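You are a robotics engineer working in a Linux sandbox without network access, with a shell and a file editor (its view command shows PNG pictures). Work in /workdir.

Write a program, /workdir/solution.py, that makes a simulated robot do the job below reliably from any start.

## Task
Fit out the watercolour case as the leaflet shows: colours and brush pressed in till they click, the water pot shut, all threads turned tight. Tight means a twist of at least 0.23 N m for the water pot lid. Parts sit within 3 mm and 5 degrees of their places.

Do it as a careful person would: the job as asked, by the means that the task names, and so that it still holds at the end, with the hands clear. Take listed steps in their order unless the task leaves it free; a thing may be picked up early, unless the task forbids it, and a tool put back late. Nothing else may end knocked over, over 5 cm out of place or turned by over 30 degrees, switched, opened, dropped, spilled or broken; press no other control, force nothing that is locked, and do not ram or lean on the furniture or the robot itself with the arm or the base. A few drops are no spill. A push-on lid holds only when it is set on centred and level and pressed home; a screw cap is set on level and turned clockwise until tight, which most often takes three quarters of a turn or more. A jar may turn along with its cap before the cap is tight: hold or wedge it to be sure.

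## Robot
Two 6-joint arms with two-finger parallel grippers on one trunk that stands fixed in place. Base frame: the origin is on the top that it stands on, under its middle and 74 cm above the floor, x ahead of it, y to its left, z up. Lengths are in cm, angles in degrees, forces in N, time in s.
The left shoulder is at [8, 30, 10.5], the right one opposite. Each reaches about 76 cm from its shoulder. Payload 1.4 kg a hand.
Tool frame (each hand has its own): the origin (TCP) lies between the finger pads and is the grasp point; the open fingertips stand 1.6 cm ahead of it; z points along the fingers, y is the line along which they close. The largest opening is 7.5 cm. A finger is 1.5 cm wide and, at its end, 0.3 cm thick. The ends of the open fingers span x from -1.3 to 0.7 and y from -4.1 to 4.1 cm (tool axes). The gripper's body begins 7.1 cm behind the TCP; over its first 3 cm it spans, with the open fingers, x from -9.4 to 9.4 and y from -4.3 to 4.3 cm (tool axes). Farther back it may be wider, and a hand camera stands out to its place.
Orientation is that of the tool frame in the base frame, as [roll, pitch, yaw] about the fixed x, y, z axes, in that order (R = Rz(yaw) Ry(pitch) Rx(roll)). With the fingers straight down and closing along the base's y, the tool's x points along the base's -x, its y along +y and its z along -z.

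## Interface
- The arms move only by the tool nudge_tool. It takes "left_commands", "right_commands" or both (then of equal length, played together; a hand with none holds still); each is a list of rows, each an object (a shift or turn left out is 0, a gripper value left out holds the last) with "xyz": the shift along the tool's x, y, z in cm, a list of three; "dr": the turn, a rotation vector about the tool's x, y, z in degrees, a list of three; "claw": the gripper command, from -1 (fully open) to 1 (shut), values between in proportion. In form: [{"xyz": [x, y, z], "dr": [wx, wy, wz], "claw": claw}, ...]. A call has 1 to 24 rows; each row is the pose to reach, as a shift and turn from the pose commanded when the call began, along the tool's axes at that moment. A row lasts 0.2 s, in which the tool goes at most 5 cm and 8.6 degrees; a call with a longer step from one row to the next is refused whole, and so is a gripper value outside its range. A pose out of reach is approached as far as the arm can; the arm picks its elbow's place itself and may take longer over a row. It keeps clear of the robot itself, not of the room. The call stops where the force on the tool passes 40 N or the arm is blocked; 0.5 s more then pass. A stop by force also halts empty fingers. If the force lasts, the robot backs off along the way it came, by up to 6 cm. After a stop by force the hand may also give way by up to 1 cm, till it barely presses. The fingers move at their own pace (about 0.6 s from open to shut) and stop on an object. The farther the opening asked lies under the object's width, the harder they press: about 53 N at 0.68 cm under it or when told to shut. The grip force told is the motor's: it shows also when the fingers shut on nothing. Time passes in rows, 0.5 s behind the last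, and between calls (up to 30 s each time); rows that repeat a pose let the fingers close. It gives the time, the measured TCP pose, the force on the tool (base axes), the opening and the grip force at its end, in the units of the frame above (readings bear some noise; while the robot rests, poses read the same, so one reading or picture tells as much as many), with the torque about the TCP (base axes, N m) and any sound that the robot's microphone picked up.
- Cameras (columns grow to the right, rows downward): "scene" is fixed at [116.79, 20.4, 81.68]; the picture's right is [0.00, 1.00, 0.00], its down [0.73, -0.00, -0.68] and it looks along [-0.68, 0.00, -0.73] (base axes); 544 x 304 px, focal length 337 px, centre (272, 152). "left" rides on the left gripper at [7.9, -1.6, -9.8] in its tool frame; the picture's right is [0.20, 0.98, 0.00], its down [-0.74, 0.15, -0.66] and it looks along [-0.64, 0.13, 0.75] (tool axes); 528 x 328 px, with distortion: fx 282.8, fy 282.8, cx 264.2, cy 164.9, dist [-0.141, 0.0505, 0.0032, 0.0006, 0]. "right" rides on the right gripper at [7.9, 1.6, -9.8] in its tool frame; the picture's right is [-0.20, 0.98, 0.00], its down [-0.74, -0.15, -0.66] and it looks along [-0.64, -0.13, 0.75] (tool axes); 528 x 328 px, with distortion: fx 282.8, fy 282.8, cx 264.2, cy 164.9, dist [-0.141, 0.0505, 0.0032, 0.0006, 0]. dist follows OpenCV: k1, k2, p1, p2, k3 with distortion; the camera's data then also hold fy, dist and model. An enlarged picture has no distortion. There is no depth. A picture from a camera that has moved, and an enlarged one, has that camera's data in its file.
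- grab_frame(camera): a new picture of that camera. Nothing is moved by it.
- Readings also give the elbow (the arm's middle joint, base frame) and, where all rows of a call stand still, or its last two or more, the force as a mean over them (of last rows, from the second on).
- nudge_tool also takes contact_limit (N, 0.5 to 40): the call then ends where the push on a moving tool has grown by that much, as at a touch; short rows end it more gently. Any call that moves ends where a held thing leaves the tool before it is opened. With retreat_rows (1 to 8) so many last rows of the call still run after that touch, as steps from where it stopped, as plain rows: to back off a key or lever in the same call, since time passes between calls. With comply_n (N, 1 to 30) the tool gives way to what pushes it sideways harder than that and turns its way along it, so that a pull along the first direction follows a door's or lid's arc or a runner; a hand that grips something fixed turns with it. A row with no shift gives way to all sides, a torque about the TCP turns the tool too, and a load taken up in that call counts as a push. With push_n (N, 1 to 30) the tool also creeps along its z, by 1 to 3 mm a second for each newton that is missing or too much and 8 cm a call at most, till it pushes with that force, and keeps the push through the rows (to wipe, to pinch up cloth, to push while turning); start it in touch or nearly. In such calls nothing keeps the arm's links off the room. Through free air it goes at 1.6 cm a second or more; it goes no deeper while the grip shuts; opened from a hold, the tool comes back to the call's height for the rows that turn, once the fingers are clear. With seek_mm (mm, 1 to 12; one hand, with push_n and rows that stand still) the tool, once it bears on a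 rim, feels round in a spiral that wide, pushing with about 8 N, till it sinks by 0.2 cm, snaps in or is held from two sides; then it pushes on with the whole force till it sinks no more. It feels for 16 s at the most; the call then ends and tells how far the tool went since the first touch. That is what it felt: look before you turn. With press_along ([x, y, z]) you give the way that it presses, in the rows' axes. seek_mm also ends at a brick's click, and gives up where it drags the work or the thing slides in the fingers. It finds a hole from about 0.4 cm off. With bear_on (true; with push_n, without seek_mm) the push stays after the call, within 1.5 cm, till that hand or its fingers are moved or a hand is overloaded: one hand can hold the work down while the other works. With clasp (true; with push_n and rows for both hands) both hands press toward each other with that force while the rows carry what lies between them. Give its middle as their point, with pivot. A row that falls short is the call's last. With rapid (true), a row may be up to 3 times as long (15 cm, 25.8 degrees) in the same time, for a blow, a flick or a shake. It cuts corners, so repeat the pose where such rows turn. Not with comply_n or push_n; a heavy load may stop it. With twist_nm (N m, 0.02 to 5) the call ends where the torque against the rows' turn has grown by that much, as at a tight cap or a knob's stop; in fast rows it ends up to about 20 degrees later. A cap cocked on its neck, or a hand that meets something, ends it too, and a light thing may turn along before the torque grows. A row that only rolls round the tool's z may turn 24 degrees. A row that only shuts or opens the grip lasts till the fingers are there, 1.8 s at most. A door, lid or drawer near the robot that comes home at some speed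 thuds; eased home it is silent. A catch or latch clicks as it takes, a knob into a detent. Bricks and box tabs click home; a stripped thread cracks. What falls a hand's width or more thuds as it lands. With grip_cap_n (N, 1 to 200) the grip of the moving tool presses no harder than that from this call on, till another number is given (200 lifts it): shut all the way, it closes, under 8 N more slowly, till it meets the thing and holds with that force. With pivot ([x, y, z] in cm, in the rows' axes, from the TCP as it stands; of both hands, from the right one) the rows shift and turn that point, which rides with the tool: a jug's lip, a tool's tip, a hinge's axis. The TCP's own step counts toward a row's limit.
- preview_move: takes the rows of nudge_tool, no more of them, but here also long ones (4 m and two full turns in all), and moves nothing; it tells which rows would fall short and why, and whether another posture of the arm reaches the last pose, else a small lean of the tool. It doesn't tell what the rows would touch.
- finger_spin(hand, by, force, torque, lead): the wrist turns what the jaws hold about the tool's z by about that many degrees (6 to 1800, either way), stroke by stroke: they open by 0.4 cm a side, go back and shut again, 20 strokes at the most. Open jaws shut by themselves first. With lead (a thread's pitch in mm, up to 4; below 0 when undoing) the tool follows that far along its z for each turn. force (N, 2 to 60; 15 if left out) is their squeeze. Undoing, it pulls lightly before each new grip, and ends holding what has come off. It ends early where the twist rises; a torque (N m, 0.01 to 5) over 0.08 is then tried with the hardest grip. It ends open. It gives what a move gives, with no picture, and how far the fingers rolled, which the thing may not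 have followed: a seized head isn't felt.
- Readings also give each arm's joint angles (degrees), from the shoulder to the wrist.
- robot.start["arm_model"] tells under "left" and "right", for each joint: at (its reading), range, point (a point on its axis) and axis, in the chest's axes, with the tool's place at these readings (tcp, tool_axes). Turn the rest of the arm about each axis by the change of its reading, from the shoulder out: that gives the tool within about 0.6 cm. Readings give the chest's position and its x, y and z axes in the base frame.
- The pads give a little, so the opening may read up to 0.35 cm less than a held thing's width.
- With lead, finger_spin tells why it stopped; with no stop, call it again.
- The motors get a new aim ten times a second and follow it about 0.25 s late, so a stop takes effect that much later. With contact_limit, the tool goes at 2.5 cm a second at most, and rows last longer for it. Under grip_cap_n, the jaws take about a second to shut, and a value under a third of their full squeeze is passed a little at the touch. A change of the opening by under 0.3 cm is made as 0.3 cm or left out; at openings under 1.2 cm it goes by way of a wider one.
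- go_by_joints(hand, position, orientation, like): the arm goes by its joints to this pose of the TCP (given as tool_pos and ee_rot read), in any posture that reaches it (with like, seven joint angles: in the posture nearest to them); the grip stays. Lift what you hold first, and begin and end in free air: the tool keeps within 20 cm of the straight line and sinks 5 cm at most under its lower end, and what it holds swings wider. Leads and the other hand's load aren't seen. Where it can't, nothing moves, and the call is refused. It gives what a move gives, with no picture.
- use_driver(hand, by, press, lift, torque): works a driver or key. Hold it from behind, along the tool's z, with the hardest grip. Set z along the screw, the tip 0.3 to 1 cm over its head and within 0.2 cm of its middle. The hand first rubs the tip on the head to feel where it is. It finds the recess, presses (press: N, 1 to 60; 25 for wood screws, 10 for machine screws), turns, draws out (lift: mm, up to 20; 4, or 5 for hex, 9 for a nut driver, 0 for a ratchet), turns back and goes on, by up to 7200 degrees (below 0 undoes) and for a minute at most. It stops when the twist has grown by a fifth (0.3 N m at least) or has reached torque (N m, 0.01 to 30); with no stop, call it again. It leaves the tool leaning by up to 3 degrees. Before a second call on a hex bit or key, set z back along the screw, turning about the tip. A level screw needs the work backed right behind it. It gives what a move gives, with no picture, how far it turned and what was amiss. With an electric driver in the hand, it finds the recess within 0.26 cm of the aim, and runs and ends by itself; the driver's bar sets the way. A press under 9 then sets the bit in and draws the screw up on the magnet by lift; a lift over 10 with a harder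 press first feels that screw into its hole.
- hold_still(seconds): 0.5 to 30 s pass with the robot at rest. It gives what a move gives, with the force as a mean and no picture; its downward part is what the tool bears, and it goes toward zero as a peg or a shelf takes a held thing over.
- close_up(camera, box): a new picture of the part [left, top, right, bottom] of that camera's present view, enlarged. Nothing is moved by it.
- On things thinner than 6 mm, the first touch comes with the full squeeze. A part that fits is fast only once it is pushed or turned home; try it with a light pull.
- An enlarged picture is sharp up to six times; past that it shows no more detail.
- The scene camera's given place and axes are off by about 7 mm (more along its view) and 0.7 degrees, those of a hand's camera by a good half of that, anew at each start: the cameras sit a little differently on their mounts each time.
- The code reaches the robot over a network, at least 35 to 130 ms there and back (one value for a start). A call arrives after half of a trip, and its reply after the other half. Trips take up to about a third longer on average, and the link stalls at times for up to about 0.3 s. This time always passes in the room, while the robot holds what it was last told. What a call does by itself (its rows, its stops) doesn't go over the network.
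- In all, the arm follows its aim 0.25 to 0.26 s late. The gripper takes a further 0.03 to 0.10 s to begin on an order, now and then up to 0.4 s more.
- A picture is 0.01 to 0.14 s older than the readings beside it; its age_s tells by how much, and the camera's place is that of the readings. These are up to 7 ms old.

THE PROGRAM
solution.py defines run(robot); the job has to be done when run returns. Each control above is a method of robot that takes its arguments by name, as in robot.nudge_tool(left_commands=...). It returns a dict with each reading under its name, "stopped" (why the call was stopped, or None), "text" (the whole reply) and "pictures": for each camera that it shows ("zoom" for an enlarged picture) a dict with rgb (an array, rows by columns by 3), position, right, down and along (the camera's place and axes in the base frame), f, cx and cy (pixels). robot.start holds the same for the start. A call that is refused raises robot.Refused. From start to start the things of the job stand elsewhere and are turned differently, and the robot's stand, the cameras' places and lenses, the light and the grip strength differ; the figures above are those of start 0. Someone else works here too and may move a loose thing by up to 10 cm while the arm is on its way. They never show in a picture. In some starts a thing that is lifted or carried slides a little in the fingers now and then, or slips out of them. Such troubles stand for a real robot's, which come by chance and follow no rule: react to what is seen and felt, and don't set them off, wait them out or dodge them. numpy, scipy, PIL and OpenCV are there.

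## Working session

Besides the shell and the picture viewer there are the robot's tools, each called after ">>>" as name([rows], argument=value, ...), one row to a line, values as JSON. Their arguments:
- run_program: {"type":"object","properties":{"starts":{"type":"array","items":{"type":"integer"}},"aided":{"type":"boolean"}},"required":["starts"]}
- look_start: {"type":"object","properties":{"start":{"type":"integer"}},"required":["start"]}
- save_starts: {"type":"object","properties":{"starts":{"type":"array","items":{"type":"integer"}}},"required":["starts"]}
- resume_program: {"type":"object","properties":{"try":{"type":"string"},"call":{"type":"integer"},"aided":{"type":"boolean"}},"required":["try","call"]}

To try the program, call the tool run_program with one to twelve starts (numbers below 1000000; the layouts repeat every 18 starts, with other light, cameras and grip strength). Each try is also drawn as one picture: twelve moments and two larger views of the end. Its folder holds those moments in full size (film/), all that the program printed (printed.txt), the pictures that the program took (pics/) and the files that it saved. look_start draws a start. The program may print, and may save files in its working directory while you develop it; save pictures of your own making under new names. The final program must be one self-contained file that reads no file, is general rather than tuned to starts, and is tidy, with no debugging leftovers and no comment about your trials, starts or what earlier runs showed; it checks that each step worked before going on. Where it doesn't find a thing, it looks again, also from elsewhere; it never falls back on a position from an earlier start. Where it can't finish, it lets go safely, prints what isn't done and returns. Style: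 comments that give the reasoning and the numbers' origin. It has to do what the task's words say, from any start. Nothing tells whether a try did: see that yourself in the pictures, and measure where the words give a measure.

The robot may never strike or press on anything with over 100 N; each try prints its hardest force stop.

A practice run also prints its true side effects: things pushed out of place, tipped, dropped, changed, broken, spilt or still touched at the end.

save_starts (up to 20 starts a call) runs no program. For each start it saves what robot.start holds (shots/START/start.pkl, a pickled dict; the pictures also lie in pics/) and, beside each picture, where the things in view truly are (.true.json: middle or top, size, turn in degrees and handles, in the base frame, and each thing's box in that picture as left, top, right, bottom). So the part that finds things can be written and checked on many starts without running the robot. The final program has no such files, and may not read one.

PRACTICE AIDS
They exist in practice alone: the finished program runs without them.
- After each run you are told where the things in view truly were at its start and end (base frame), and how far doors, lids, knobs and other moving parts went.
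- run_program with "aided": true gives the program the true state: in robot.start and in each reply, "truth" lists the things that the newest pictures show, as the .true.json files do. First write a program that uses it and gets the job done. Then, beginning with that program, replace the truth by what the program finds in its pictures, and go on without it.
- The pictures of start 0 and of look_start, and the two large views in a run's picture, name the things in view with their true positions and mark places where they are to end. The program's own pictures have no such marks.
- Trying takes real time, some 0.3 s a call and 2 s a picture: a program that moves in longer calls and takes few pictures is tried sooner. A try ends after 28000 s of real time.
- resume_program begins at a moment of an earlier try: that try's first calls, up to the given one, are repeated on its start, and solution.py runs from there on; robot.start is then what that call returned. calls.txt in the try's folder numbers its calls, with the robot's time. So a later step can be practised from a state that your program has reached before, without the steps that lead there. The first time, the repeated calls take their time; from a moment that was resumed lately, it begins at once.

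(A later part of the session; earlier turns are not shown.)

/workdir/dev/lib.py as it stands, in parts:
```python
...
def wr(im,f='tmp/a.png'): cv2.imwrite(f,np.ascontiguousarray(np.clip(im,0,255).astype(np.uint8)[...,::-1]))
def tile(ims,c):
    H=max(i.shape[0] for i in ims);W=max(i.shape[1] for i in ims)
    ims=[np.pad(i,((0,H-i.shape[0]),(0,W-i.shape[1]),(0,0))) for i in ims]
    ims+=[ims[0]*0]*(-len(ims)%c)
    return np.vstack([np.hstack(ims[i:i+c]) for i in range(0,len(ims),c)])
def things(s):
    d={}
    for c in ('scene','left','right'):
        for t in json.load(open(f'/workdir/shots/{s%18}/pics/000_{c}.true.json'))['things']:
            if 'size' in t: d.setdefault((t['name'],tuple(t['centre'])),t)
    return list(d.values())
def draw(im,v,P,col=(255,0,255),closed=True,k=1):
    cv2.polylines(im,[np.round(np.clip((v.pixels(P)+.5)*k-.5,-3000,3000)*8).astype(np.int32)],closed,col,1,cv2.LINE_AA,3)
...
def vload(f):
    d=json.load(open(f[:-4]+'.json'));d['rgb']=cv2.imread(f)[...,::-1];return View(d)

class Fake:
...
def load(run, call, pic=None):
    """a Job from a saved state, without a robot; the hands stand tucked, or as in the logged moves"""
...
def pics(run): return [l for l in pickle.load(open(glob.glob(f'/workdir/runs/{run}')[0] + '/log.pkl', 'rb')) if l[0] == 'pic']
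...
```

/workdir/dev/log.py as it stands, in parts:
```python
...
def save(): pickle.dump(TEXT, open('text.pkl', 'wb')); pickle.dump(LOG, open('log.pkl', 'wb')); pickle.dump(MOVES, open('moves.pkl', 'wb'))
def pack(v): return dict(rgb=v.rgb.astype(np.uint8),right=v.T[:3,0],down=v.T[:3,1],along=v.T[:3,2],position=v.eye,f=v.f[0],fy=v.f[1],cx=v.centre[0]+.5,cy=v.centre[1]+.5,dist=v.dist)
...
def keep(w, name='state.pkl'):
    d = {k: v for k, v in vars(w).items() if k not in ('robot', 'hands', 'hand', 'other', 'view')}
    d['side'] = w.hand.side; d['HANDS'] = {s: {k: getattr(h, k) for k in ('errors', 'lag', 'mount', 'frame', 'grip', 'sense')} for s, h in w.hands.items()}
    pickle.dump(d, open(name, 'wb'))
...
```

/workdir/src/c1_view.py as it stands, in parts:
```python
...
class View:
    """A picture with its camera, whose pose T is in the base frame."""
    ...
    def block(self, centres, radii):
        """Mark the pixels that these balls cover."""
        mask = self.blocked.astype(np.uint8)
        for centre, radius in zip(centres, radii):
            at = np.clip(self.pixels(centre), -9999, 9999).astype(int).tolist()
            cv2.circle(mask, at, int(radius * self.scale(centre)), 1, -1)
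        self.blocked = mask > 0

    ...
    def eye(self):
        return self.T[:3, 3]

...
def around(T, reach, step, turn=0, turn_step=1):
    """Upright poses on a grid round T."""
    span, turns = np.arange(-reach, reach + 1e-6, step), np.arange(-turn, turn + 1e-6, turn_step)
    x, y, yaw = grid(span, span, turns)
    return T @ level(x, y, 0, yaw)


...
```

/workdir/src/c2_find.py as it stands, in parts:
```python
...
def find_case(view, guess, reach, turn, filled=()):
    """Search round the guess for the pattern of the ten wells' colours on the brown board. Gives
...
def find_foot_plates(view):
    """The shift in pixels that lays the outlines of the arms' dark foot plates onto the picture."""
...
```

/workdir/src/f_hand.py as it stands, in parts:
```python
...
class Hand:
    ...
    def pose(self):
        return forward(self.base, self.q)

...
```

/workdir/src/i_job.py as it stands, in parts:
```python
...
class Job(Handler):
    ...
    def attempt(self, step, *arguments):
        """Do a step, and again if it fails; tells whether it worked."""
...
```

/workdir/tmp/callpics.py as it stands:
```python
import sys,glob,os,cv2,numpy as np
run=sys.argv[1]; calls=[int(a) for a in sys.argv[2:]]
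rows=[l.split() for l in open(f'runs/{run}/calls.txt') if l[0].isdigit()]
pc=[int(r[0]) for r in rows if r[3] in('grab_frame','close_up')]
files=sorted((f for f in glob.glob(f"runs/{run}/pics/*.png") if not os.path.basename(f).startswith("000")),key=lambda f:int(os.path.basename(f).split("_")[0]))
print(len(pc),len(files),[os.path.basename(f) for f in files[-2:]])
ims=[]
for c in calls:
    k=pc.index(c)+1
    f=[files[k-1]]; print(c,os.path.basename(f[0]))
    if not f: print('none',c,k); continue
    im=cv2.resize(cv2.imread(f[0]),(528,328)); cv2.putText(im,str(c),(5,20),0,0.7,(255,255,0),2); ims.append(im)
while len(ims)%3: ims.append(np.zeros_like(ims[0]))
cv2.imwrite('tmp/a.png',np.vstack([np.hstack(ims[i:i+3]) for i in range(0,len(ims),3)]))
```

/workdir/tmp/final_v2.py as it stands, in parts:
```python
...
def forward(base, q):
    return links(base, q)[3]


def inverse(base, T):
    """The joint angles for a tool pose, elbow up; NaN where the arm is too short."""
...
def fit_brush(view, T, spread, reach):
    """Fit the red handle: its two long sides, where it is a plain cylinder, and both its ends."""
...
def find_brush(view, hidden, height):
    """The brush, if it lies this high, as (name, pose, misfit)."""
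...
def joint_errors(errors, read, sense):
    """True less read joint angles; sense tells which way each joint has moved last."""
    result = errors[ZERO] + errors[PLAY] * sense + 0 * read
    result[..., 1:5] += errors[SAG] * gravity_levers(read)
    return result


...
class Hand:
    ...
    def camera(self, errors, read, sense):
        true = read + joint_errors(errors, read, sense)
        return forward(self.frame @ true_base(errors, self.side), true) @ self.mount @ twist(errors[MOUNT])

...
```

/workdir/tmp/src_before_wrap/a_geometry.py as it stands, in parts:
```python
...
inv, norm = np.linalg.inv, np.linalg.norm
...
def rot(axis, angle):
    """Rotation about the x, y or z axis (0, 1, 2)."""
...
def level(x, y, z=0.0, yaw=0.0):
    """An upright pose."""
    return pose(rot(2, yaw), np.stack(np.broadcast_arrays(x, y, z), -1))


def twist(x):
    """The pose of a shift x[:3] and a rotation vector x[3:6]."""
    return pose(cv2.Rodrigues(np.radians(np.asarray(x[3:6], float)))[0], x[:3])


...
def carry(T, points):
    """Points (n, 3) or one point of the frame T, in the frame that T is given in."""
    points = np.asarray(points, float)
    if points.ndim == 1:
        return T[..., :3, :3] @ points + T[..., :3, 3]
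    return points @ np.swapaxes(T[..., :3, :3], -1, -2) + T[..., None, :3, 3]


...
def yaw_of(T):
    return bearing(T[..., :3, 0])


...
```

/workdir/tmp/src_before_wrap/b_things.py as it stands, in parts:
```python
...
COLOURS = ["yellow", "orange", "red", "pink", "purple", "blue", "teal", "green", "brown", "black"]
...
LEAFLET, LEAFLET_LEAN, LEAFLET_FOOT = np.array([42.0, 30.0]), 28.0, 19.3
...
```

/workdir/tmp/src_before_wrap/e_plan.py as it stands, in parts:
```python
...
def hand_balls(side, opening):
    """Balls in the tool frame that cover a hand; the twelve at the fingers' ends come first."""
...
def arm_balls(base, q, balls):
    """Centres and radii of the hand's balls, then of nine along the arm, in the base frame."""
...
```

```bash
cd /workdir; cat dev/layouts.py | cut -c1-220 | head -30; cat > dev/e31.py <<'EOF'

_fl = find_leaflet
FL = []
def find_leaflet(views, guesses):
    T, m = _fl(views, guesses)
    FL.append(([dict(pack(v), blocked=v.blocked) for v in views], guesses[len(guesses) // 2], T, m))
    print('\n leaflet', len(views), carry(T, [0, 7, 0])[:2], '%.0f' % yaw_of(T), '%.2f' % m)
    return T, m
def run(robot):
    job = Job(robot)
    try:
        job.attempt(job.survey)
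        print('case', job.things['case'][:2, 3], yaw_of(job.things['case']), 'missing', [n for n in COLOURS + ['brush', 'pot', 'lid'] if n not in job.things])
    finally:
        keep(job); save(); pickle.dump(FL, open('fl.pkl', 'wb'))
EOF
./mk dev/log.py dev/e31.py
```

```text
LAYOUTS={0: {'blocks': [[51.6, 10.6, 32.0], [34.1, 2.2, 56.0], [24.4, 10.3, 75.0], [68.8, 44.0, 57.0], [18.4, 20.9, 61.0], [81.0, 39.8, 73.0], [35.4, 13.5, 72.0], [27.0, 16.9, 21.0], [64.9, 30.8, 37.0], [29.0, -5.3, 57.0
def truth_of(lay):
    P = {k: level(v[0], v[1], 0, v[2]) for k, v in lay.items() if k != 'blocks'}
    for c, v in zip(COLOURS, lay['blocks']): P[c] = level(v[0], v[1], 0, v[2])
    P['brush'] = P['brush'] @ level(-0.65, 0, 1.2)
    if 'leaflet' in P: P['leaflet'] = P['leaflet'] @ level(0, -9.65)
    return P
```

>>> run_program(starts=[500,511], aided=true)

```text
start 500: the program ran to its end; ended at 56 s after 45 calls; force stops 0; side effects: none; picture: runs/076_start500/film.png
truly, at the start (base frame, cm): watercolour case middle [48.3, -39.6, 1.5], turned -48.0 degrees; water pot middle [69.9, -42.1, 2.2], turned -45.0 degrees; watercolour block middle [31.2, -30.9, 0.8], turned -80.0 degrees; watercolour block middle [30.2, -12.7, 0.8], turned -6.0 degrees; watercolour block middle [34.7, -20.0, 0.8], turned -26.0 degrees; watercolour block middle [51.4, -60.3, 0.8], turned -49.0 degrees; watercolour block middle [44.4, -18.4, 0.8], turned -45.0 degrees; watercolour block middle [66.0, -68.0, 0.8], turned -73.0 degrees; watercolour block middle [22.1, -29.2, 0.8], turned -45.0 degrees; watercolour block middle [35.9, -27.4, 0.8], turned -63.0 degrees; watercolour block middle [47.3, -58.2, 0.8], turned -48.0 degrees; watercolour block middle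 [18.8, -25.4, 0.8], turned -49.0 degrees; water pot lid middle [61.8, -53.0, 0.7], turned 128.0 degrees; travel brush middle [54.0, -25.1, 1.8], turned -38.0 degrees; etching press drive gear middle [51.1, 29.8, 7.0], turned to 0.0 degrees (shut 0.0, open 360.0); etching press roller middle [66.2, 45.0, 16.3], turned to 0.0 degrees (shut 0.0, open 360.0)
truly, at the end (base frame, cm): watercolour case middle [48.3, -39.6, 1.5], turned -48.0 degrees; water pot middle [69.9, -42.1, 2.2], turned -45.0 degrees; watercolour block middle [31.2, -30.9, 0.8], turned -80.0 degrees; watercolour block middle [30.2, -12.7, 0.8], turned -6.0 degrees; watercolour block middle [34.7, -20.0, 0.8], turned -26.0 degrees; watercolour block middle [51.4, -60.3, 0.8], turned -49.0 degrees; watercolour block middle [44.4, -18.4, 0.8], turned -45.0 degrees; watercolour block middle [66.0, -68.0, 0.8], turned -73.0 degrees; watercolour block middle [22.1, -29.2, 0.8], turned -45.0 degrees; watercolour block middle [35.9, -27.4, 0.8], turned -63.0 degrees; watercolour block middle [47.3, -58.2, 0.8], turned -48.0 degrees; watercolour block middle [18.8, -25.4, 0.8], turned -49.0 degrees; water pot lid middle [61.8, -53.0, 0.7], turned 128.0 degrees; travel brush middle [54.0, -25.1, 1.8], turned -38.0 degrees; brush rest middle [53.5, -24.7, 0.9], turned -38.0 degrees; etching press drive gear middle [51.1, 29.8, 7.0], turned to 0.0 degrees (shut 0.0, open 360.0)
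truly, parts that move: etching press drive gear turns from 0 (shut) to 360 (open) degrees: 0 at the start, 0 to 0 on the way, 0 at the end; etching press roller turns from 0 (shut) to 360 (open) degrees: 0 at the start, 0 to 0 on the way, 0 at the end

== 0 0 survey
 leaflet 1 [ 65.78 -14.  ] -54 0.80

 leaflet 2 [ 65.54 -14.14] -54 0.84
 . 35 search blackcase [ 48.36 -39.75] -47.82453590014347 missing []

start 511: the program ran to its end; ended at 121 s after 85 calls; force stops 0; side effects: none; picture: runs/076_start511/film.png
truly, at the start (base frame, cm): watercolour case middle [22.2, -19.7, 1.5], turned -98.0 degrees; water pot middle [35.4, -39.1, 2.2], turned -98.0 degrees; watercolour block middle [7.5, -4.0, 0.8], turned -130.0 degrees; watercolour block middle [34.0, 17.5, 0.8], turned -55.0 degrees; watercolour block middle [34.2, 10.8, 0.8], turned -60.0 degrees; watercolour block middle [28.7, -38.0, 0.8], turned -57.0 degrees; watercolour block middle [31.1, 1.4, 0.8], turned -54.0 degrees; watercolour block middle [9.6, -42.8, 0.8], turned -84.0 degrees; watercolour block middle [18.0, 0.0, 0.8], turned -74.0 degrees; watercolour block middle [23.6, 4.6, 0.8], turned -110.0 degrees; watercolour block middle [18.9, -42.2, 0.8], turned -122.0 degrees; watercolour block middle [24.2, 17.3, 0.8], turned -114.0 degrees; water pot lid middle [35.4, -49.2, 0.7], turned 81.0 degrees; travel brush middle [38.3, -19.5, 1.8], turned -107.0 degrees; brush rest middle [38.5, -18.9, 0.9], turned -107.0 degrees; watercolour leaflet middle [55.3, -7.6, 13.3], turned -89.0 degrees
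truly, at the end (base frame, cm): watercolour case middle [22.2, -19.7, 1.5], turned -98.0 degrees; water pot middle [35.4, -39.1, 2.2], turned -98.0 degrees; watercolour block middle [7.5, -4.0, 0.8], turned -130.0 degrees; watercolour block middle [34.0, 17.5, 0.8], turned -55.0 degrees; watercolour block middle [34.2, 10.8, 0.8], turned -60.0 degrees; watercolour block middle [28.7, -38.0, 0.8], turned -57.0 degrees; watercolour block middle [9.6, -42.8, 0.8], turned -84.0 degrees; watercolour block middle [18.0, 0.0, 0.8], turned -74.0 degrees; watercolour block middle [23.6, 4.6, 0.8], turned -110.0 degrees; watercolour block middle [18.9, -42.2, 0.8], turned -122.0 degrees; watercolour block middle [24.2, 17.3, 0.8], turned -114.0 degrees; water pot lid middle [35.4, -49.2, 0.7], turned 81.0 degrees; travel brush middle [38.3, -19.5, 1.8], turned -107.0 degrees; watercolour leaflet middle [55.3, -7.6, 13.3], turned -89.0 degrees; etching press drive gear middle [72.2, 30.0, 7.0], turned to 0.0 degrees (shut 0.0, open 360.0); brush rest middle [38.5, -18.9, 0.9], turned -107.0 degrees
truly, parts that move: etching press drive gear turns from 0 (shut) to 360 (open) degrees: 0 at the start, 0 to 0 on the way, 0 at the end

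== 0 0 survey
 leaflet 1 [ 35.29 -41.84] -100 0.44

 leaflet 2 [ 36.45 -41.24] -96 0.47
 . 33 search lid . 62 search potcase [ 22.29 -19.71] -98.57487522967135 missing ['pot', 'lid']
```

```bash
cd /workdir; ./mk dev/log.py; cat > tmp/q50.py <<'EOF'
exec(open('dev/lib.py').read())
FL = pickle.load(open('runs/076_start511/fl.pkl','rb'))
def mk(d):
    v = View(d); v.blocked = d['blocked']; return v
views = [mk(d) for d in FL[-1][0]]
true = level(55.3,-7.6,0,-89) @ level(0,-7)
ims=[]
for v in views:
    im = v.rgb.astype(np.uint8).copy(); im[v.blocked] = im[v.blocked]//2
    im = cv2.resize(im,None,fx=1.5,fy=1.5)
    for T,col in ((FL[-1][2],(255,0,0)),(true,(0,255,0))):
        draw(im,v,carry(T@pose(rot(0,-LEAFLET_LEAN)),np.array([[-21,0,0],[21,0,0],[21,0,30],[-21,0,30.]])),col,k=1.5)
    ims.append(im)
wr(tile(ims,2))
for vs in ([views[0]],[views[1]],views):
    for g in (around(true,4,1,6,3), around(level(22.2,-19.7,0,-98) @ level(5,24),16,2,30,6)):
        T,m = find_leaflet(vs,g); print(len(vs),carry(T,[0,7,0])[:2],yaw_of(T),m)
EOF
./py tmp/q50.py
```

```text
1 [53.3  -7.89] -87.0 0.5420348952498177
1 [ 35.74 -41.45] -98.0 0.4421850135037234
1 [53.21 -7.01] -88.0 0.7266516690890589
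1 [52.73 -9.82] -86.0 0.5389774157844556
2 [52.77 -7.24] -90.0 0.696454737122451
2 [52.89 -9.85] -86.0 0.5243073677750836
```

View /workdir/tmp/a.png

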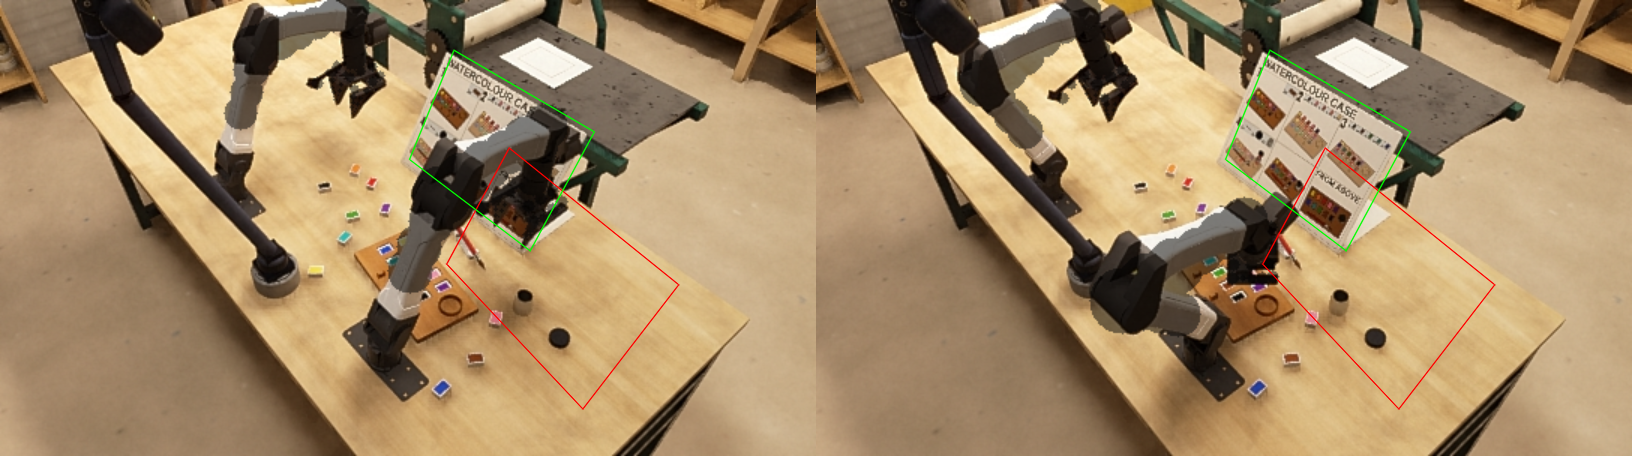

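>>> run_program(starts=[500], aided=true)

```text
start 500: the program ran to its end; ended at 902 s after 633 calls; force stops 0; side effects: none; picture: runs/077_start500/film.png
truly, at the start (base frame, cm): watercolour case middle [48.3, -39.6, 1.5], turned -48.0 degrees; water pot middle [69.9, -42.1, 2.2], turned -45.0 degrees; watercolour block middle [31.2, -30.9, 0.8], turned -80.0 degrees; watercolour block middle [30.2, -12.7, 0.8], turned -6.0 degrees; watercolour block middle [34.7, -20.0, 0.8], turned -26.0 degrees; watercolour block middle [51.4, -60.3, 0.8], turned -49.0 degrees; watercolour block middle [44.4, -18.4, 0.8], turned -45.0 degrees; watercolour block middle [66.0, -68.0, 0.8], turned -73.0 degrees; watercolour block middle [22.1, -29.2, 0.8], turned -45.0 degrees; watercolour block middle [35.9, -27.4, 0.8], turned -63.0 degrees; watercolour block middle [47.3, -58.2, 0.8], turned -48.0 degrees; watercolour block middle [18.8, -25.4, 0.8], turned -49.0 degrees; water pot lid middle [61.8, -53.0, 0.7], turned 128.0 degrees; travel brush middle [54.0, -25.1, 1.8], turned -38.0 degrees; etching press drive gear middle [51.1, 29.8, 7.0], turned to 0.0 degrees (shut 0.0, open 360.0); etching press roller middle [66.2, 45.0, 16.3], turned to 0.0 degrees (shut 0.0, open 360.0)
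truly, at the end (base frame, cm): watercolour case middle [48.2, -39.6, 1.5], turned -48.0 degrees; water pot middle [56.8, -45.4, 3.8], turned 166.0 degrees; watercolour block middle [44.2, -28.6, 1.9], turned -49.0 degrees; watercolour block middle [46.8, -31.5, 1.9], turned -49.0 degrees; watercolour block middle [49.4, -34.4, 1.9], turned -49.0 degrees; watercolour block middle [52.0, -37.3, 1.9], turned -49.0 degrees; watercolour block middle [54.6, -40.2, 1.9], turned -49.0 degrees; watercolour block middle [40.3, -32.1, 1.9], turned -48.0 degrees; watercolour block middle [42.9, -35.0, 1.9], turned -48.0 degrees; watercolour block middle [45.5, -37.9, 1.9], turned -49.0 degrees; watercolour block middle [48.1, -40.7, 1.9], turned -49.0 degrees; watercolour block middle [50.8, -43.6, 1.9], turned -48.0 degrees; water pot lid middle [56.8, -45.4, 5.9], turned 166.0 degrees; travel brush middle [43.9, -43.3, 2.7], turned -49.0 degrees; etching press drive gear middle [51.1, 29.8, 7.0], turned to 0.0 degrees (shut 0.0, open 360.0); brush rest middle [53.6, -24.7, 0.9], turned -38.0 degrees
truly, parts that move: etching press drive gear turns from 0 (shut) to 360 (open) degrees: 0 at the start, 0 to 0 on the way, 0 at the end; etching press roller turns from 0 (shut) to 360 (open) degrees: 0 at the start, 0 to 0 on the way, 0 at the end

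== 0 0 survey . 35 search black == 45 47 purple . 45 pick r40 t20 == 70 87 pink . 70 pick r55 t25 == 99 123 red . 99 pick r30 t10 == 123 151 orange . 123 pick r30 t5 == 152 182 yellow . 152 pick r25 t5 == 174 207 black . 174 pick r14 t10 == 208 248 brown . 208 pick r51 t15 . 239 press_on_top  == 249 301 green . 249 pick r30 t5 == 277 331 teal . 277 pick r16 t0 == 305 363 blue . 305 drag blue [ 66. -68.] t60 [-4.  2.] . 313 drag blue [ 63. -66.] t48 [-4.  2.] . 321 drag blue [ 60. -64.] t42 [-4.  2.] . 331 pick r60 t40 . 336 drag blue [ 57. -63.] t36 [-3.  2.] . 349 pick r57 t30 . 353 pick r58 t35 . 389 press_on_top click_in: the blue doesn't click
 . 402 pick r34 t0 == 431 553 brush . 431 pick r49 t15
== 465 592 press_again
== 465 592 ready_other_hand . 493 look_at_case 
== 495 661 shut_pot . 495 pick r66 t50 . 503 set_down pot  . slid 507 pot [-0.24  0.02 -0.04  0.   -7.    0.  ]
 . 511 pick r61 t45 . 522 set_down lid . 529 pick r31 t0 . 572 tighten   . slid 576 shut pot [-0.28  0.02  0.28  0.    0.    0.  ]
 0.05 0.17 0.25 0.32 0.34 0.45 0.42 0.47
== 593 839 seat_pot . 593 set_down shut pot . 600 pick r31 t30 . 612 look_at_case  0.71,-0.15,-0.12,-0.09
== 631 895 clear_offAll parts are in place.
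calls 633 cpu 58
```

```bash
cd /workdir; awk '($4=="grab_frame"||$4=="hold_still") && $1>425 {printf "%s%s ", $1, ($4=="hold_still"?"h":"")}' runs/075_start500/calls.txt; echo; cat > tmp/q51.py <<'EOF'
exec(open('dev/lib.py').read())
import os, multiprocessing as mp
def one(s):
    w = Job(Fake(s)); scene = View(w.robot.start['pictures']['scene'])
    for hand in w.hands.values(): scene.block(*arm_balls(hand.base, hand.q, hand_balls(hand.side, hand.opening)))
    right, down = np.degrees(find_foot_plates(scene) / scene.f)
    scene.T = scene.T @ twist([0, 0, 0, down, -right, 0])
    case = find_case(scene, level(35, 0), 50, 180)[0]
    out = []
    for g in (around(case @ level(5, 24), 16, 2, 30, 6), around(case @ level(0, 24), 26, 2, 30, 6), around(level(35, 0), 54, 3, 180, 12)):
        T, m = find_leaflet([scene], g); R = inv(case) @ T
        out.append('%4.0f %4.0f %4.0f m%.2f' % (*R[:2, 3], yaw_of(R), m))
    return s, out
S = sorted((int(d) for d in os.listdir('shots') if os.path.exists(f'shots/{d}/start.pkl')), key=lambda s: (s % 18, s))
with mp.Pool(4) as p:
    for s, out in p.imap(one, S): print('%2d %3d' % (s % 18, s), ' | '.join(out))
EOF
nproc; time ./py tmp/q51.py
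```

```text
427 429 430h 433 434h 437 438h 441 442h 445 446h 449 450h 454h 458 459h 462 463h 466 467h 472h 476h 480h 484h 488h 492h 
2
 0   0    5   22   -6 m0.80 |    5   22   -6 m0.80 |    5   22   -7 m0.79
 0  18    4   23   -6 m0.81 |    5   23   -6 m0.81 |    4   23   -7 m0.80
 0 108    5   22   -6 m0.79 |    5   22   -6 m0.79 |    5   22   -5 m0.79
 0 126    5   22   -8 m0.80 |    5   22   -8 m0.81 |    5   22   -7 m0.81
 1   1   -5   24   12 m0.82 |   -5   23   12 m0.82 |   -5   23   12 m0.83
 1  19   -4   23   12 m0.80 |   -4   23   12 m0.80 |   -4   23   12 m0.80
 1 109   -5   24   12 m0.83 |   -5   24   12 m0.83 |   -5   24   12 m0.83
 1 127   -3   24   10 m0.83 |   -3   24   10 m0.83 |   -3   24   10 m0.83
 2   2    2   23   18 m0.79 |    2   23   18 m0.78 |    3   23   18 m0.78
 2 110    3   22   20 m0.55 |    4   22   20 m0.55 |    3   22   20 m0.53
 2 128    2   23   20 m0.78 |    2   23   20 m0.78 |    2   23   20 m0.78
 3   3   -4   25   -8 m0.83 |   -4   24   -8 m0.83 |   -4   24   -8 m0.83
 3 111   -4   25   -8 m0.83 |   -3   25   -8 m0.83 |   -4   25   -8 m0.83
 3 129   -3   25   -8 m0.83 |   -3   25   -8 m0.83 |   -4   25   -8 m0.83
 4   4    9   24   10 m0.82 |    9   23   10 m0.82 |   10   23   12 m0.82
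 4 112    9   24   12 m0.83 |   10   24   12 m0.83 |    9   24   12 m0.83
 4 130    9   24   12 m0.82 |    8   24   12 m0.82 |    9   24   12 m0.82
 5   5    1   22   -4 m0.79 |    1   22   -4 m0.79 |    1   22   -4 m0.78
 5 113    1   22   -2 m0.79 |    1   22   -2 m0.79 |    1   22   -2 m0.79
 5 131    1   22   -2 m0.79 |    1   22   -2 m0.79 |    1   22   -3 m0.79
 6   6   -0   22   12 m0.75 |   -1   21   12 m0.75 |   -1   21   12 m0.74
 6  24    1   21   10 m0.76 |    1   21   12 m0.75 |    1   21   12 m0.75
 6 114    0   21   10 m0.70 |    0   21   10 m0.69 |    0   20   10 m0.69
 6 132    0   21   10 m0.71 |    0   21   10 m0.71 |   -1   20   10 m0.70
 6 150    2   22    4 m0.69 |    2   22    6 m0.69 |    2   22    7 m0.69
 7   7  -13   22   12 m0.59 |  -15   22   10 m0.72 |  -15   22   10 m0.72
 7  25  -13   22   12 m0.70 |  -14   22   10 m0.73 |  -14   22   10 m0.72
 7 115  -13   22   10 m0.46 |  -17   22   12 m0.65 |  -16   22   12 m0.65
 7 133  -13   22    8 m0.63 |  -14   23    6 m0.68 |  -14   23    7 m0.69
 7 151  -13   22   12 m0.71 |  -14   21   10 m0.82 |  -14   21   10 m0.82
 8   8    5   30   10 m0.57 |    5   30    8 m0.58 |   -7   26   23 m0.51
 8 116    5   31   10 m0.66 |    5   31   10 m0.66 |   -8   27   19 m0.57
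 8 134    4   30   10 m0.82 |    4   30   10 m0.82 |   -0   30    7 m0.57
 9   9    8   22    6 m0.82 |    9   22    6 m0.82 |    8   22    6 m0.81
 9  27    7   23    6 m0.83 |    7   23    6 m0.83 |    7   23    6 m0.83
 9 135    7   23    8 m0.82 |    7   23    8 m0.82 |    7   23    6 m0.82
10  10   -8   23    2 m0.78 |   -8   23    2 m0.78 |   -7   23    3 m0.77
10 100   -9   23    6 m0.81 |   -9   23    6 m0.81 |   -9   22    6 m0.81
10 118   -7   22    2 m0.80 |   -7   22    2 m0.80 |   -7   23    1 m0.80
10 136  -10   23    6 m0.69 |  -10   22    6 m0.69 |  -10   23    6 m0.69
10 154   -9   23    6 m0.78 |   -9   23    6 m0.79 |   -9   23    6 m0.79
11  11   -6   20   -8 m0.83 |   -6   20   -8 m0.83 |   -6   20   -7 m0.82
11 101   -6   20  -10 m0.83 |   -6   20  -10 m0.83 |   -6   20  -10 m0.83
11 119   -6   20   -8 m0.82 |   -6   20   -8 m0.82 |   -6   20   -7 m0.82
12  12   20   21  -22 m0.81 |   20   21  -22 m0.81 |    8   25  -16 m0.45
12 102   20   22  -20 m0.82 |   20   22  -20 m0.82 |    8   26  -17 m0.53
12 120   23   21  -26 m0.54 |   23   21  -24 m0.54 |    9   24  -13 m0.52
13  13    3   23   -4 m0.82 |    3   23   -4 m0.82 |    3   23   -4 m0.82
13 103    3   23   -4 m0.83 |    3   23   -4 m0.83 |    3   23   -5 m0.83
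13 121    3   22   -6 m0.83 |    4   23   -6 m0.83 |    4   23   -5 m0.83
14  14   -9   22   -4 m0.83 |   -9   22   -4 m0.83 |   -9   22   -4 m0.83
14 104   -8   23   -6 m0.83 |   -8   23   -6 m0.83 |   -8   23   -6 m0.83
14 122   -8   23   -8 m0.83 |   -8   22   -8 m0.83 |   -7   23   -6 m0.82
15  15   14   18  -18 m0.84 |   14   18  -18 m0.84 |   14   18  -17 m0.83
15 105   14   19  -18 m0.83 |   15   19  -18 m0.83 |   14   19  -19 m0.82
16  16    9   23    0 m0.82 |    8   23    0 m0.82 |    9   22    0 m0.81
16 106    8   24    2 m0.83 |    8   24    2 m0.83 |    7   24    3 m0.83
16 124    7   24    2 m0.82 |    7   24    2 m0.83 |    7   24    3 m0.83
17  17   11   23  -16 m0.83 |   11   23  -16 m0.83 |   12   23  -15 m0.83
17 107   11   24  -12 m0.80 |   11   24  -12 m0.80 |   11   24  -12 m0.79
17 125   11   23  -16 m0.83 |   11   24  -16 m0.83 |   11   24  -16 m0.83
real	2m23.105s
user	2m10.419s
sys	0m23.535s
```

```bash
cd /workdir; sed -n '410,432p' runs/075_start500/calls.txt | awk '{printf "%s:%s:%s ", $1,$2,substr($4,1,5)}'; echo; ./py tmp/callpics.py 075_start500 $(awk '$4=="grab_frame" && $1>400 {print $1}' runs/075_start500/calls.txt | head -6)
```

```text
410:504.9:grab_ 411:506.2:hold_ 412:507.0:go_by 413:508.4:nudge 414:509.7:nudge 415:509.8:grab_ 416:515.8:nudge 417:517.8:nudge 418:517.8:previ 419:519.2:nudge 420:524.0:nudge 421:525.6:nudge 422:528.9:nudge 423:528.9:grab_ 424:529.0:grab_ 425:534.9:nudge 426:535.0:previ 427:535.1:grab_ 428:536.9:nudge 429:537.0:grab_ 430:538.3:hold_ 431:539.2:go_by 432:540.2:nudge 
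88 88 ['509_right.png', '513_right.png']
403 447_right.png
405 450_right.png
410 455_right.png
415 460_right.png
423 469_right.png
424 470_scene.png
```

View /workdir/tmp/a.png

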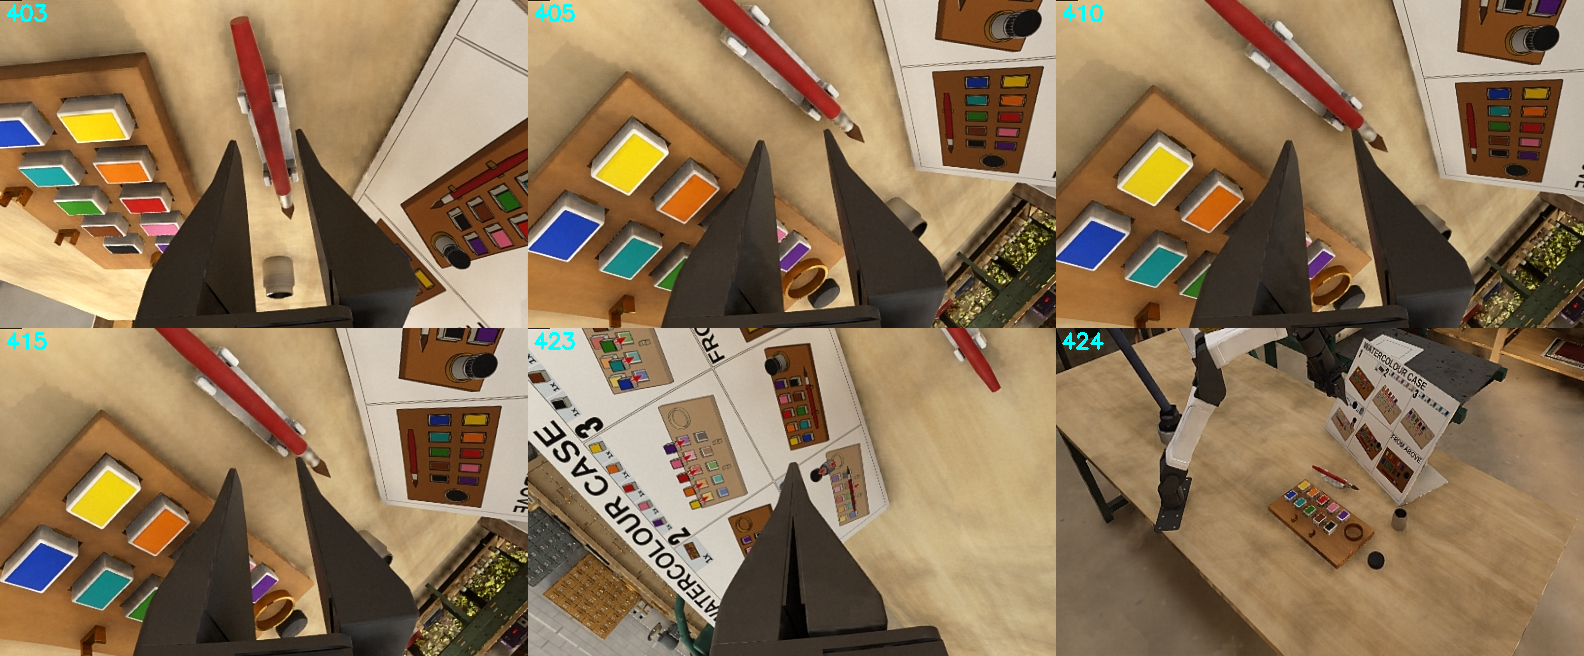

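```bash
cd /workdir; sed -n '380,409p' runs/075_start500/calls.txt | awk '{printf "%s:%s:%s ", $1,$2,substr($4,1,5)}'; echo; ./py tmp/callpics.py 075_start500 $(awk '$4=="grab_frame" && $1<=403 {print $1}' runs/075_start500/calls.txt | tail -3); cp tmp/a.png tmp/b.png; cat tmp/tx.py; ./py tmp/tx.py 077_start500 431 445
cat > tmp/q52.py <<'EOF'
exec(open('dev/lib.py').read())
w = load('077_start500', 431)
print(w.things['brush'], yaw_of(w.things['brush']))
for l in pics('077_start500'):
    if l[4]=='brush': print(l[9], l[2][:3,3], l[5].get('brush', np.eye(4))[:3,3])
EOF
./py tmp/q52.py
```

```text
380:471.2:nudge 381:472.2:nudge 382:472.3:grab_ 383:473.8:nudge 384:476.2:nudge 385:477.2:nudge 386:478.2:nudge 387:479.0:nudge 388:480.3:nudge 389:481.7:nudge 390:485.8:nudge 391:485.9:previ 392:485.9:grab_ 393:487.7:nudge 394:488.7:nudge 395:489.7:nudge 396:490.7:nudge 397:492.0:nudge 398:493.1:hold_ 399:493.9:go_by 400:495.3:nudge 401:496.8:nudge 402:496.8:previ 403:496.9:grab_ 404:500.0:nudge 405:500.0:grab_ 406:501.3:hold_ 407:502.1:go_by 408:503.5:nudge 409:504.9:nudge 
88 88 ['509_right.png', '513_right.png']
382 425_right.png
392 436_right.png
403 447_right.png
from dev.lib import *
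X=pickle.load(open(glob.glob(f'runs/{sys.argv[1]}*/text.pkl')[0],'rb'))
a=list(map(int,sys.argv[2:]))
for lo,hi in zip(a[::2],a[1::2]):
    for x in X:
        if lo<=x[0]<=hi: print(x[0],x[1][:5],x[2],x[8],x[7],'F',x[5],x[6],*x[3])
    print()
431 nudge 553.4 follow [ 40.31 -32.25   7.37] F [0.3, -0.1, -3.1] 4.0
432 nudge 557.5 follow [ 54.27 -25.22   6.81] F [-7.8, -1.7, -2.3] 2.81
433 previ None hover [ 54.27 -25.22   6.81] F None None
434 grab_ None _logged [ 54.27 -25.22   6.81] F None None
435 nudge 559.8 follow [ 53.59 -24.66   3.82] F [8.8, 0.7, 2.0] 2.81
436 nudge 560.8 follow [ 53.6  -24.61   3.98] F [0.0, -0.1, -2.6] 2.81
437 nudge 562.0 follow [ 53.75 -24.62   3.11] F [-0.5, 1.0, 1.6] 2.81
438 nudge 563.0 follow [ 53.82 -24.61   3.22] F [7.0, 1.7, 1.5] 2.81
439 nudge 564.0 follow [ 53.7  -24.63   2.91] F [4.8, 1.1, 1.6] 2.81
440 nudge 565.0 set_opening [ 53.71 -24.62   2.91] F [4.2, 0.3, 0.2] 1.04
441 nudge 566.6 follow [ 53.83 -24.54   7.49] F [-0.2, 0.4, -2.1] 1.04
442 nudge 570.2 follow [ 43.34 -42.86   7.39] F [6.3, -1.0, 0.2] 1.04
443 previ None hover [ 43.34 -42.86   7.39] F None None
444 grab_ None _logged [ 43.34 -42.86   7.39] F None None
445 nudge 571.8 follow [ 43.45 -42.87   6.31] F [2.8, -2.0, 1.8] 1.04

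[[  0.79   0.62   0.    54.43]
 [ -0.62   0.79   0.   -25.44]
 [  0.     0.     1.     1.2 ]
 [  0.     0.     0.     1.  ]] -38.10518294793603
557.5 [ 54.27 -25.22   6.81] [ 54.43 -25.44   1.2 ]
570.2 [ 43.34 -42.86   7.39] [0. 0. 0.]
576.7 [ 43.43 -42.77   5.23] [0. 0. 0.]
```

View /workdir/tmp/b.png

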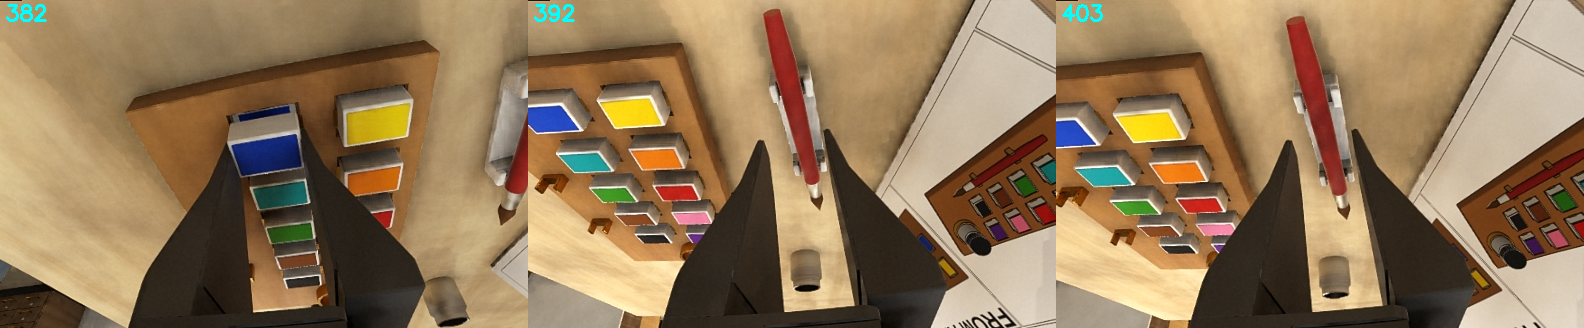

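```bash
cd /workdir; cat > tmp/q53.py <<'EOF'
import glob,pickle,numpy as np
n=0; dts=[]
for f in sorted(glob.glob('runs/*/text.pkl')):
    X=[x for x in pickle.load(open(f,'rb')) if x[6] is not None and len(x)>8]
    for a,b,c in zip(X,X[1:],X[2:]):
        if b[8]=='set_opening' and b[6]<a[6]-0.05:
            n+=1; dts.append(b[2]-a[2])
            ok=any(-0.45<b[6]-w<0.25 for w in (1.2,2.2,3.2,4.0,4.2))
            if not ok or (c[8]!='set_opening' and abs(c[6]-b[6])>0.1): print(f[5:-9],b[0],'%.1f'%(b[2]-a[2]),a[6],b[6],c[6],c[8],np.round(b[7],1))
print(n,np.percentile(dts,[0,5,50,95,100]))
EOF
./py tmp/q53.py
```

```text
042_start56 740 1.6 5.66 3.82 0.0 follow [67.6 35.   3.5]
043_start54 10 1.0 2.78 0.0 0.0 hover [47.  17.1  7.4]
043_start54 26 0.9 2.78 0.0 0.0 hover [50.1 31.6  8.2]
043_start54 162 0.9 2.78 0.0 0.0 hover [33.6 18.6  7.7]
043_start54 178 1.0 2.78 0.0 0.0 hover [44.1 26.5  7.8]
043_start54 196 1.0 2.81 0.0 0.0 hover [42.9 19.7  7.7]
043_start54 233 1.0 3.8 0.0 0.0 hover [41.1 21.9  7.4]
043_start54 264 1.0 3.82 0.0 0.0 hover [37.9 18.1  7.1]
043_start54 296 1.0 3.8 0.0 0.0 hover [39.7 20.   7.2]
043_start54 341 1.0 3.77 0.0 0.0 hover [56.5 19.   7.6]
043_start54 372 1.0 3.77 0.0 0.0 hover [50.7 28.6  8.1]
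043_start54 384 1.0 4.76 0.0 4.84 set_opening [47.5 29.1  3.6]
043_start54 404 1.0 2.78 0.0 0.0 hover [52.2 29.3  8.2]
047_start68 474 1.2 5.76 0.37 1.28 set_opening [ 30.1 -44.3   5.8]
047_start68 557 1.2 5.85 0.0 0.8 set_opening [ 29.5 -45.7   5.7]
047_start68 637 1.2 5.85 0.39 1.19 set_opening [ 22.6 -42.    5.7]
839 [0.9 0.9 1.4 1.6 1.9]
```

```bash
cd /workdir; cat > solution.py <<'EOF'
def run(robot):
    s = robot.start
    print({k: v for k, v in s.items() if k.startswith("right_") or k == "t"})
    robot.grab_frame(camera="right")
    r = robot.hold_still(seconds=0.5)
    print(r["right_gripper_width"], r["right_finger_force"])
EOF
```

```text
(no output)
```

>>> resume_program(try="075_start500", call=396)

```text
start 500: the program ran to its end; ended at 492 s after 2 calls; force stops 0; side effects: pancase rest is still touched; picture: runs/078_start500/film.png
truly, at the start (base frame, cm): watercolour case middle [48.3, -39.6, 1.5], turned -48.0 degrees; water pot middle [69.9, -42.1, 2.2], turned -45.0 degrees; watercolour block middle [31.2, -30.9, 0.8], turned -80.0 degrees; watercolour block middle [30.2, -12.7, 0.8], turned -6.0 degrees; watercolour block middle [34.7, -20.0, 0.8], turned -26.0 degrees; watercolour block middle [51.4, -60.3, 0.8], turned -49.0 degrees; watercolour block middle [44.4, -18.4, 0.8], turned -45.0 degrees; watercolour block middle [66.0, -68.0, 0.8], turned -73.0 degrees; watercolour block middle [22.1, -29.2, 0.8], turned -45.0 degrees; watercolour block middle [35.9, -27.4, 0.8], turned -63.0 degrees; watercolour block middle [47.3, -58.2, 0.8], turned -48.0 degrees; watercolour block middle [18.8, -25.4, 0.8], turned -49.0 degrees; water pot lid middle [61.8, -53.0, 0.7], turned 128.0 degrees; travel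 brush middle [54.0, -25.1, 1.8], turned -38.0 degrees; etching press drive gear middle [51.1, 29.8, 7.0], turned to 0.0 degrees (shut 0.0, open 360.0); etching press roller middle [66.2, 45.0, 16.3], turned to 0.0 degrees (shut 0.0, open 360.0)
truly, at the end (base frame, cm): watercolour case middle [48.2, -39.6, 1.5], turned -48.0 degrees; water pot middle [69.9, -42.1, 2.2], turned -45.0 degrees; watercolour block middle [44.2, -28.6, 1.9], turned -48.0 degrees; watercolour block middle [46.8, -31.5, 1.9], turned -48.0 degrees; watercolour block middle [49.4, -34.4, 1.9], turned -48.0 degrees; watercolour block middle [52.1, -37.3, 1.9], turned -49.0 degrees; watercolour block middle [54.7, -40.2, 1.9], turned -48.0 degrees; watercolour block middle [40.4, -32.0, 1.9], turned -49.0 degrees; watercolour block middle [43.0, -34.9, 1.9], turned -48.0 degrees; watercolour block middle [45.6, -37.8, 1.9], turned -49.0 degrees; watercolour block middle [48.2, -40.7, 1.9], turned -47.0 degrees; watercolour block middle [50.8, -43.6, 1.9], turned -48.0 degrees; water pot lid middle [61.8, -53.0, 0.7], turned 128.0 degrees; travel brush middle [54.0, -25.1, 1.8], turned -39.0 degrees; brush rest middle [53.5, -24.7, 0.9], turned -39.0 degrees; watercolour leaflet middle [67.0, -13.8, 13.3], turned -54.0 degrees
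truly, parts that move: etching press drive gear turns from 0 (shut) to 360 (open) degrees: 0 at the start, 0 to 0 on the way, 0 at the end; etching press roller turns from 0 (shut) to 360 (open) degrees: 0 at the start, 0 to 0 on the way, 0 at the end
{'t': 490.7, 'right_tool_pos': [51.05, -22.36, 3.32], 'right_ee_rot': [176.7, 13.0, 141.7], 'right_wrist_force': [-1.1, 0.3, 0.8], 'right_mean force': [-0.88, 0.0, -0.78], 'right_moment': [0.06, -0.06, -0.05], 'right_gripper_width': 2.29, 'right_finger_force': 54.0, 'right_joint angles': [8.3, 39.6, 0.0, 71.1, 57.8, 97.1, 45.5], 'right_elbow': [24.6, -27.3, 30.8]}
2.29 54.1
```

```bash
cd /workdir; cp tmp/final_v2.py solution.py; ls runs/078_start500/pics | tail -4; cp $(ls runs/078_start500/pics/*right.png | tail -1) tmp/b.png; cat > tmp/q54.py <<'EOF'
exec(open('dev/lib.py').read())
a = vload('runs/075_start500/pics/436_right.png')
b = [l for l in pics('077_start500') if l[4]=='brush'][0]
v = View(b[1]); 
im = cv2.imread('tmp/b.png')[...,::-1]
wr(tile([cv2.resize(x.astype(np.uint8)[0:260,130:400],None,fx=2,fy=2) for x in (a.rgb, v.rgb, im)],3))
w = load('077_start500', 431)
print(b[2][:3,3], b[5]['brush'][:3,3])
# the failed run's picture with this run's calibration
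h = w.hand
d = json.load(open('runs/075_start500/pics/436_right.json')); print({k:d[k] for k in d if k not in ('dist',)})
T = a.T @ inv(h.mount); q = inverse(h.nominal, T); a.T = h.camera(h.errors, q, 0*q)
print(forward(h.base, q + joint_errors(h.errors,q,0))[:3,3])
for view in (a, v):
    for height in (1.2, 0):
        for n,T,m in find_brush(view, lambda p: False, height): print(height, T[:3,3], '%.1f %.2f'%(yaw_of(T), m))
    f = fit_brush(view, b[5]['brush'], (1,1,0,0,0,6), 10); print('fit', f.T[:3,3], f.share, f.agree.astype(int))
EOF
./py tmp/q54.py
```

```text
443_right.json
443_right.png
[ 54.27 -25.22   6.81] [ 54.43 -25.44   1.2 ]
{'position': [43.98, -15.26, 15.03], 'right': [0.7477, 0.6566, 0.099], 'down': [0.3358, -0.5026, 0.7966], 'along': [0.5729, -0.5625, -0.5963], 'f': 282.8, 'cx': 264.2, 'cy': 164.9, 'fy': 282.8, 'model': 'radial', 'age_s': 0.12}
[ 50.96 -22.62   6.82]
fit [ 53.61 -24.64   1.2 ] 0.8333333333333334 [1 1 0 1 1 1 1 1 1 1 1 1 1 0 1 1 1 1 1 1 1 1 1 1 1 1 1 1 1 1 1 1 0 0 0 0 0 1 1 1 1 1]
fit [ 53.86 -24.83   1.2 ] 0.7619047619047619 [0 0 1 1 1 1 1 1 1 1 1 1 1 0 1 1 0 0 1 1 1 1 1 1 1 1 1 1 1 1 1 1 0 0 0 0 0 1 1 1 1 1]
```

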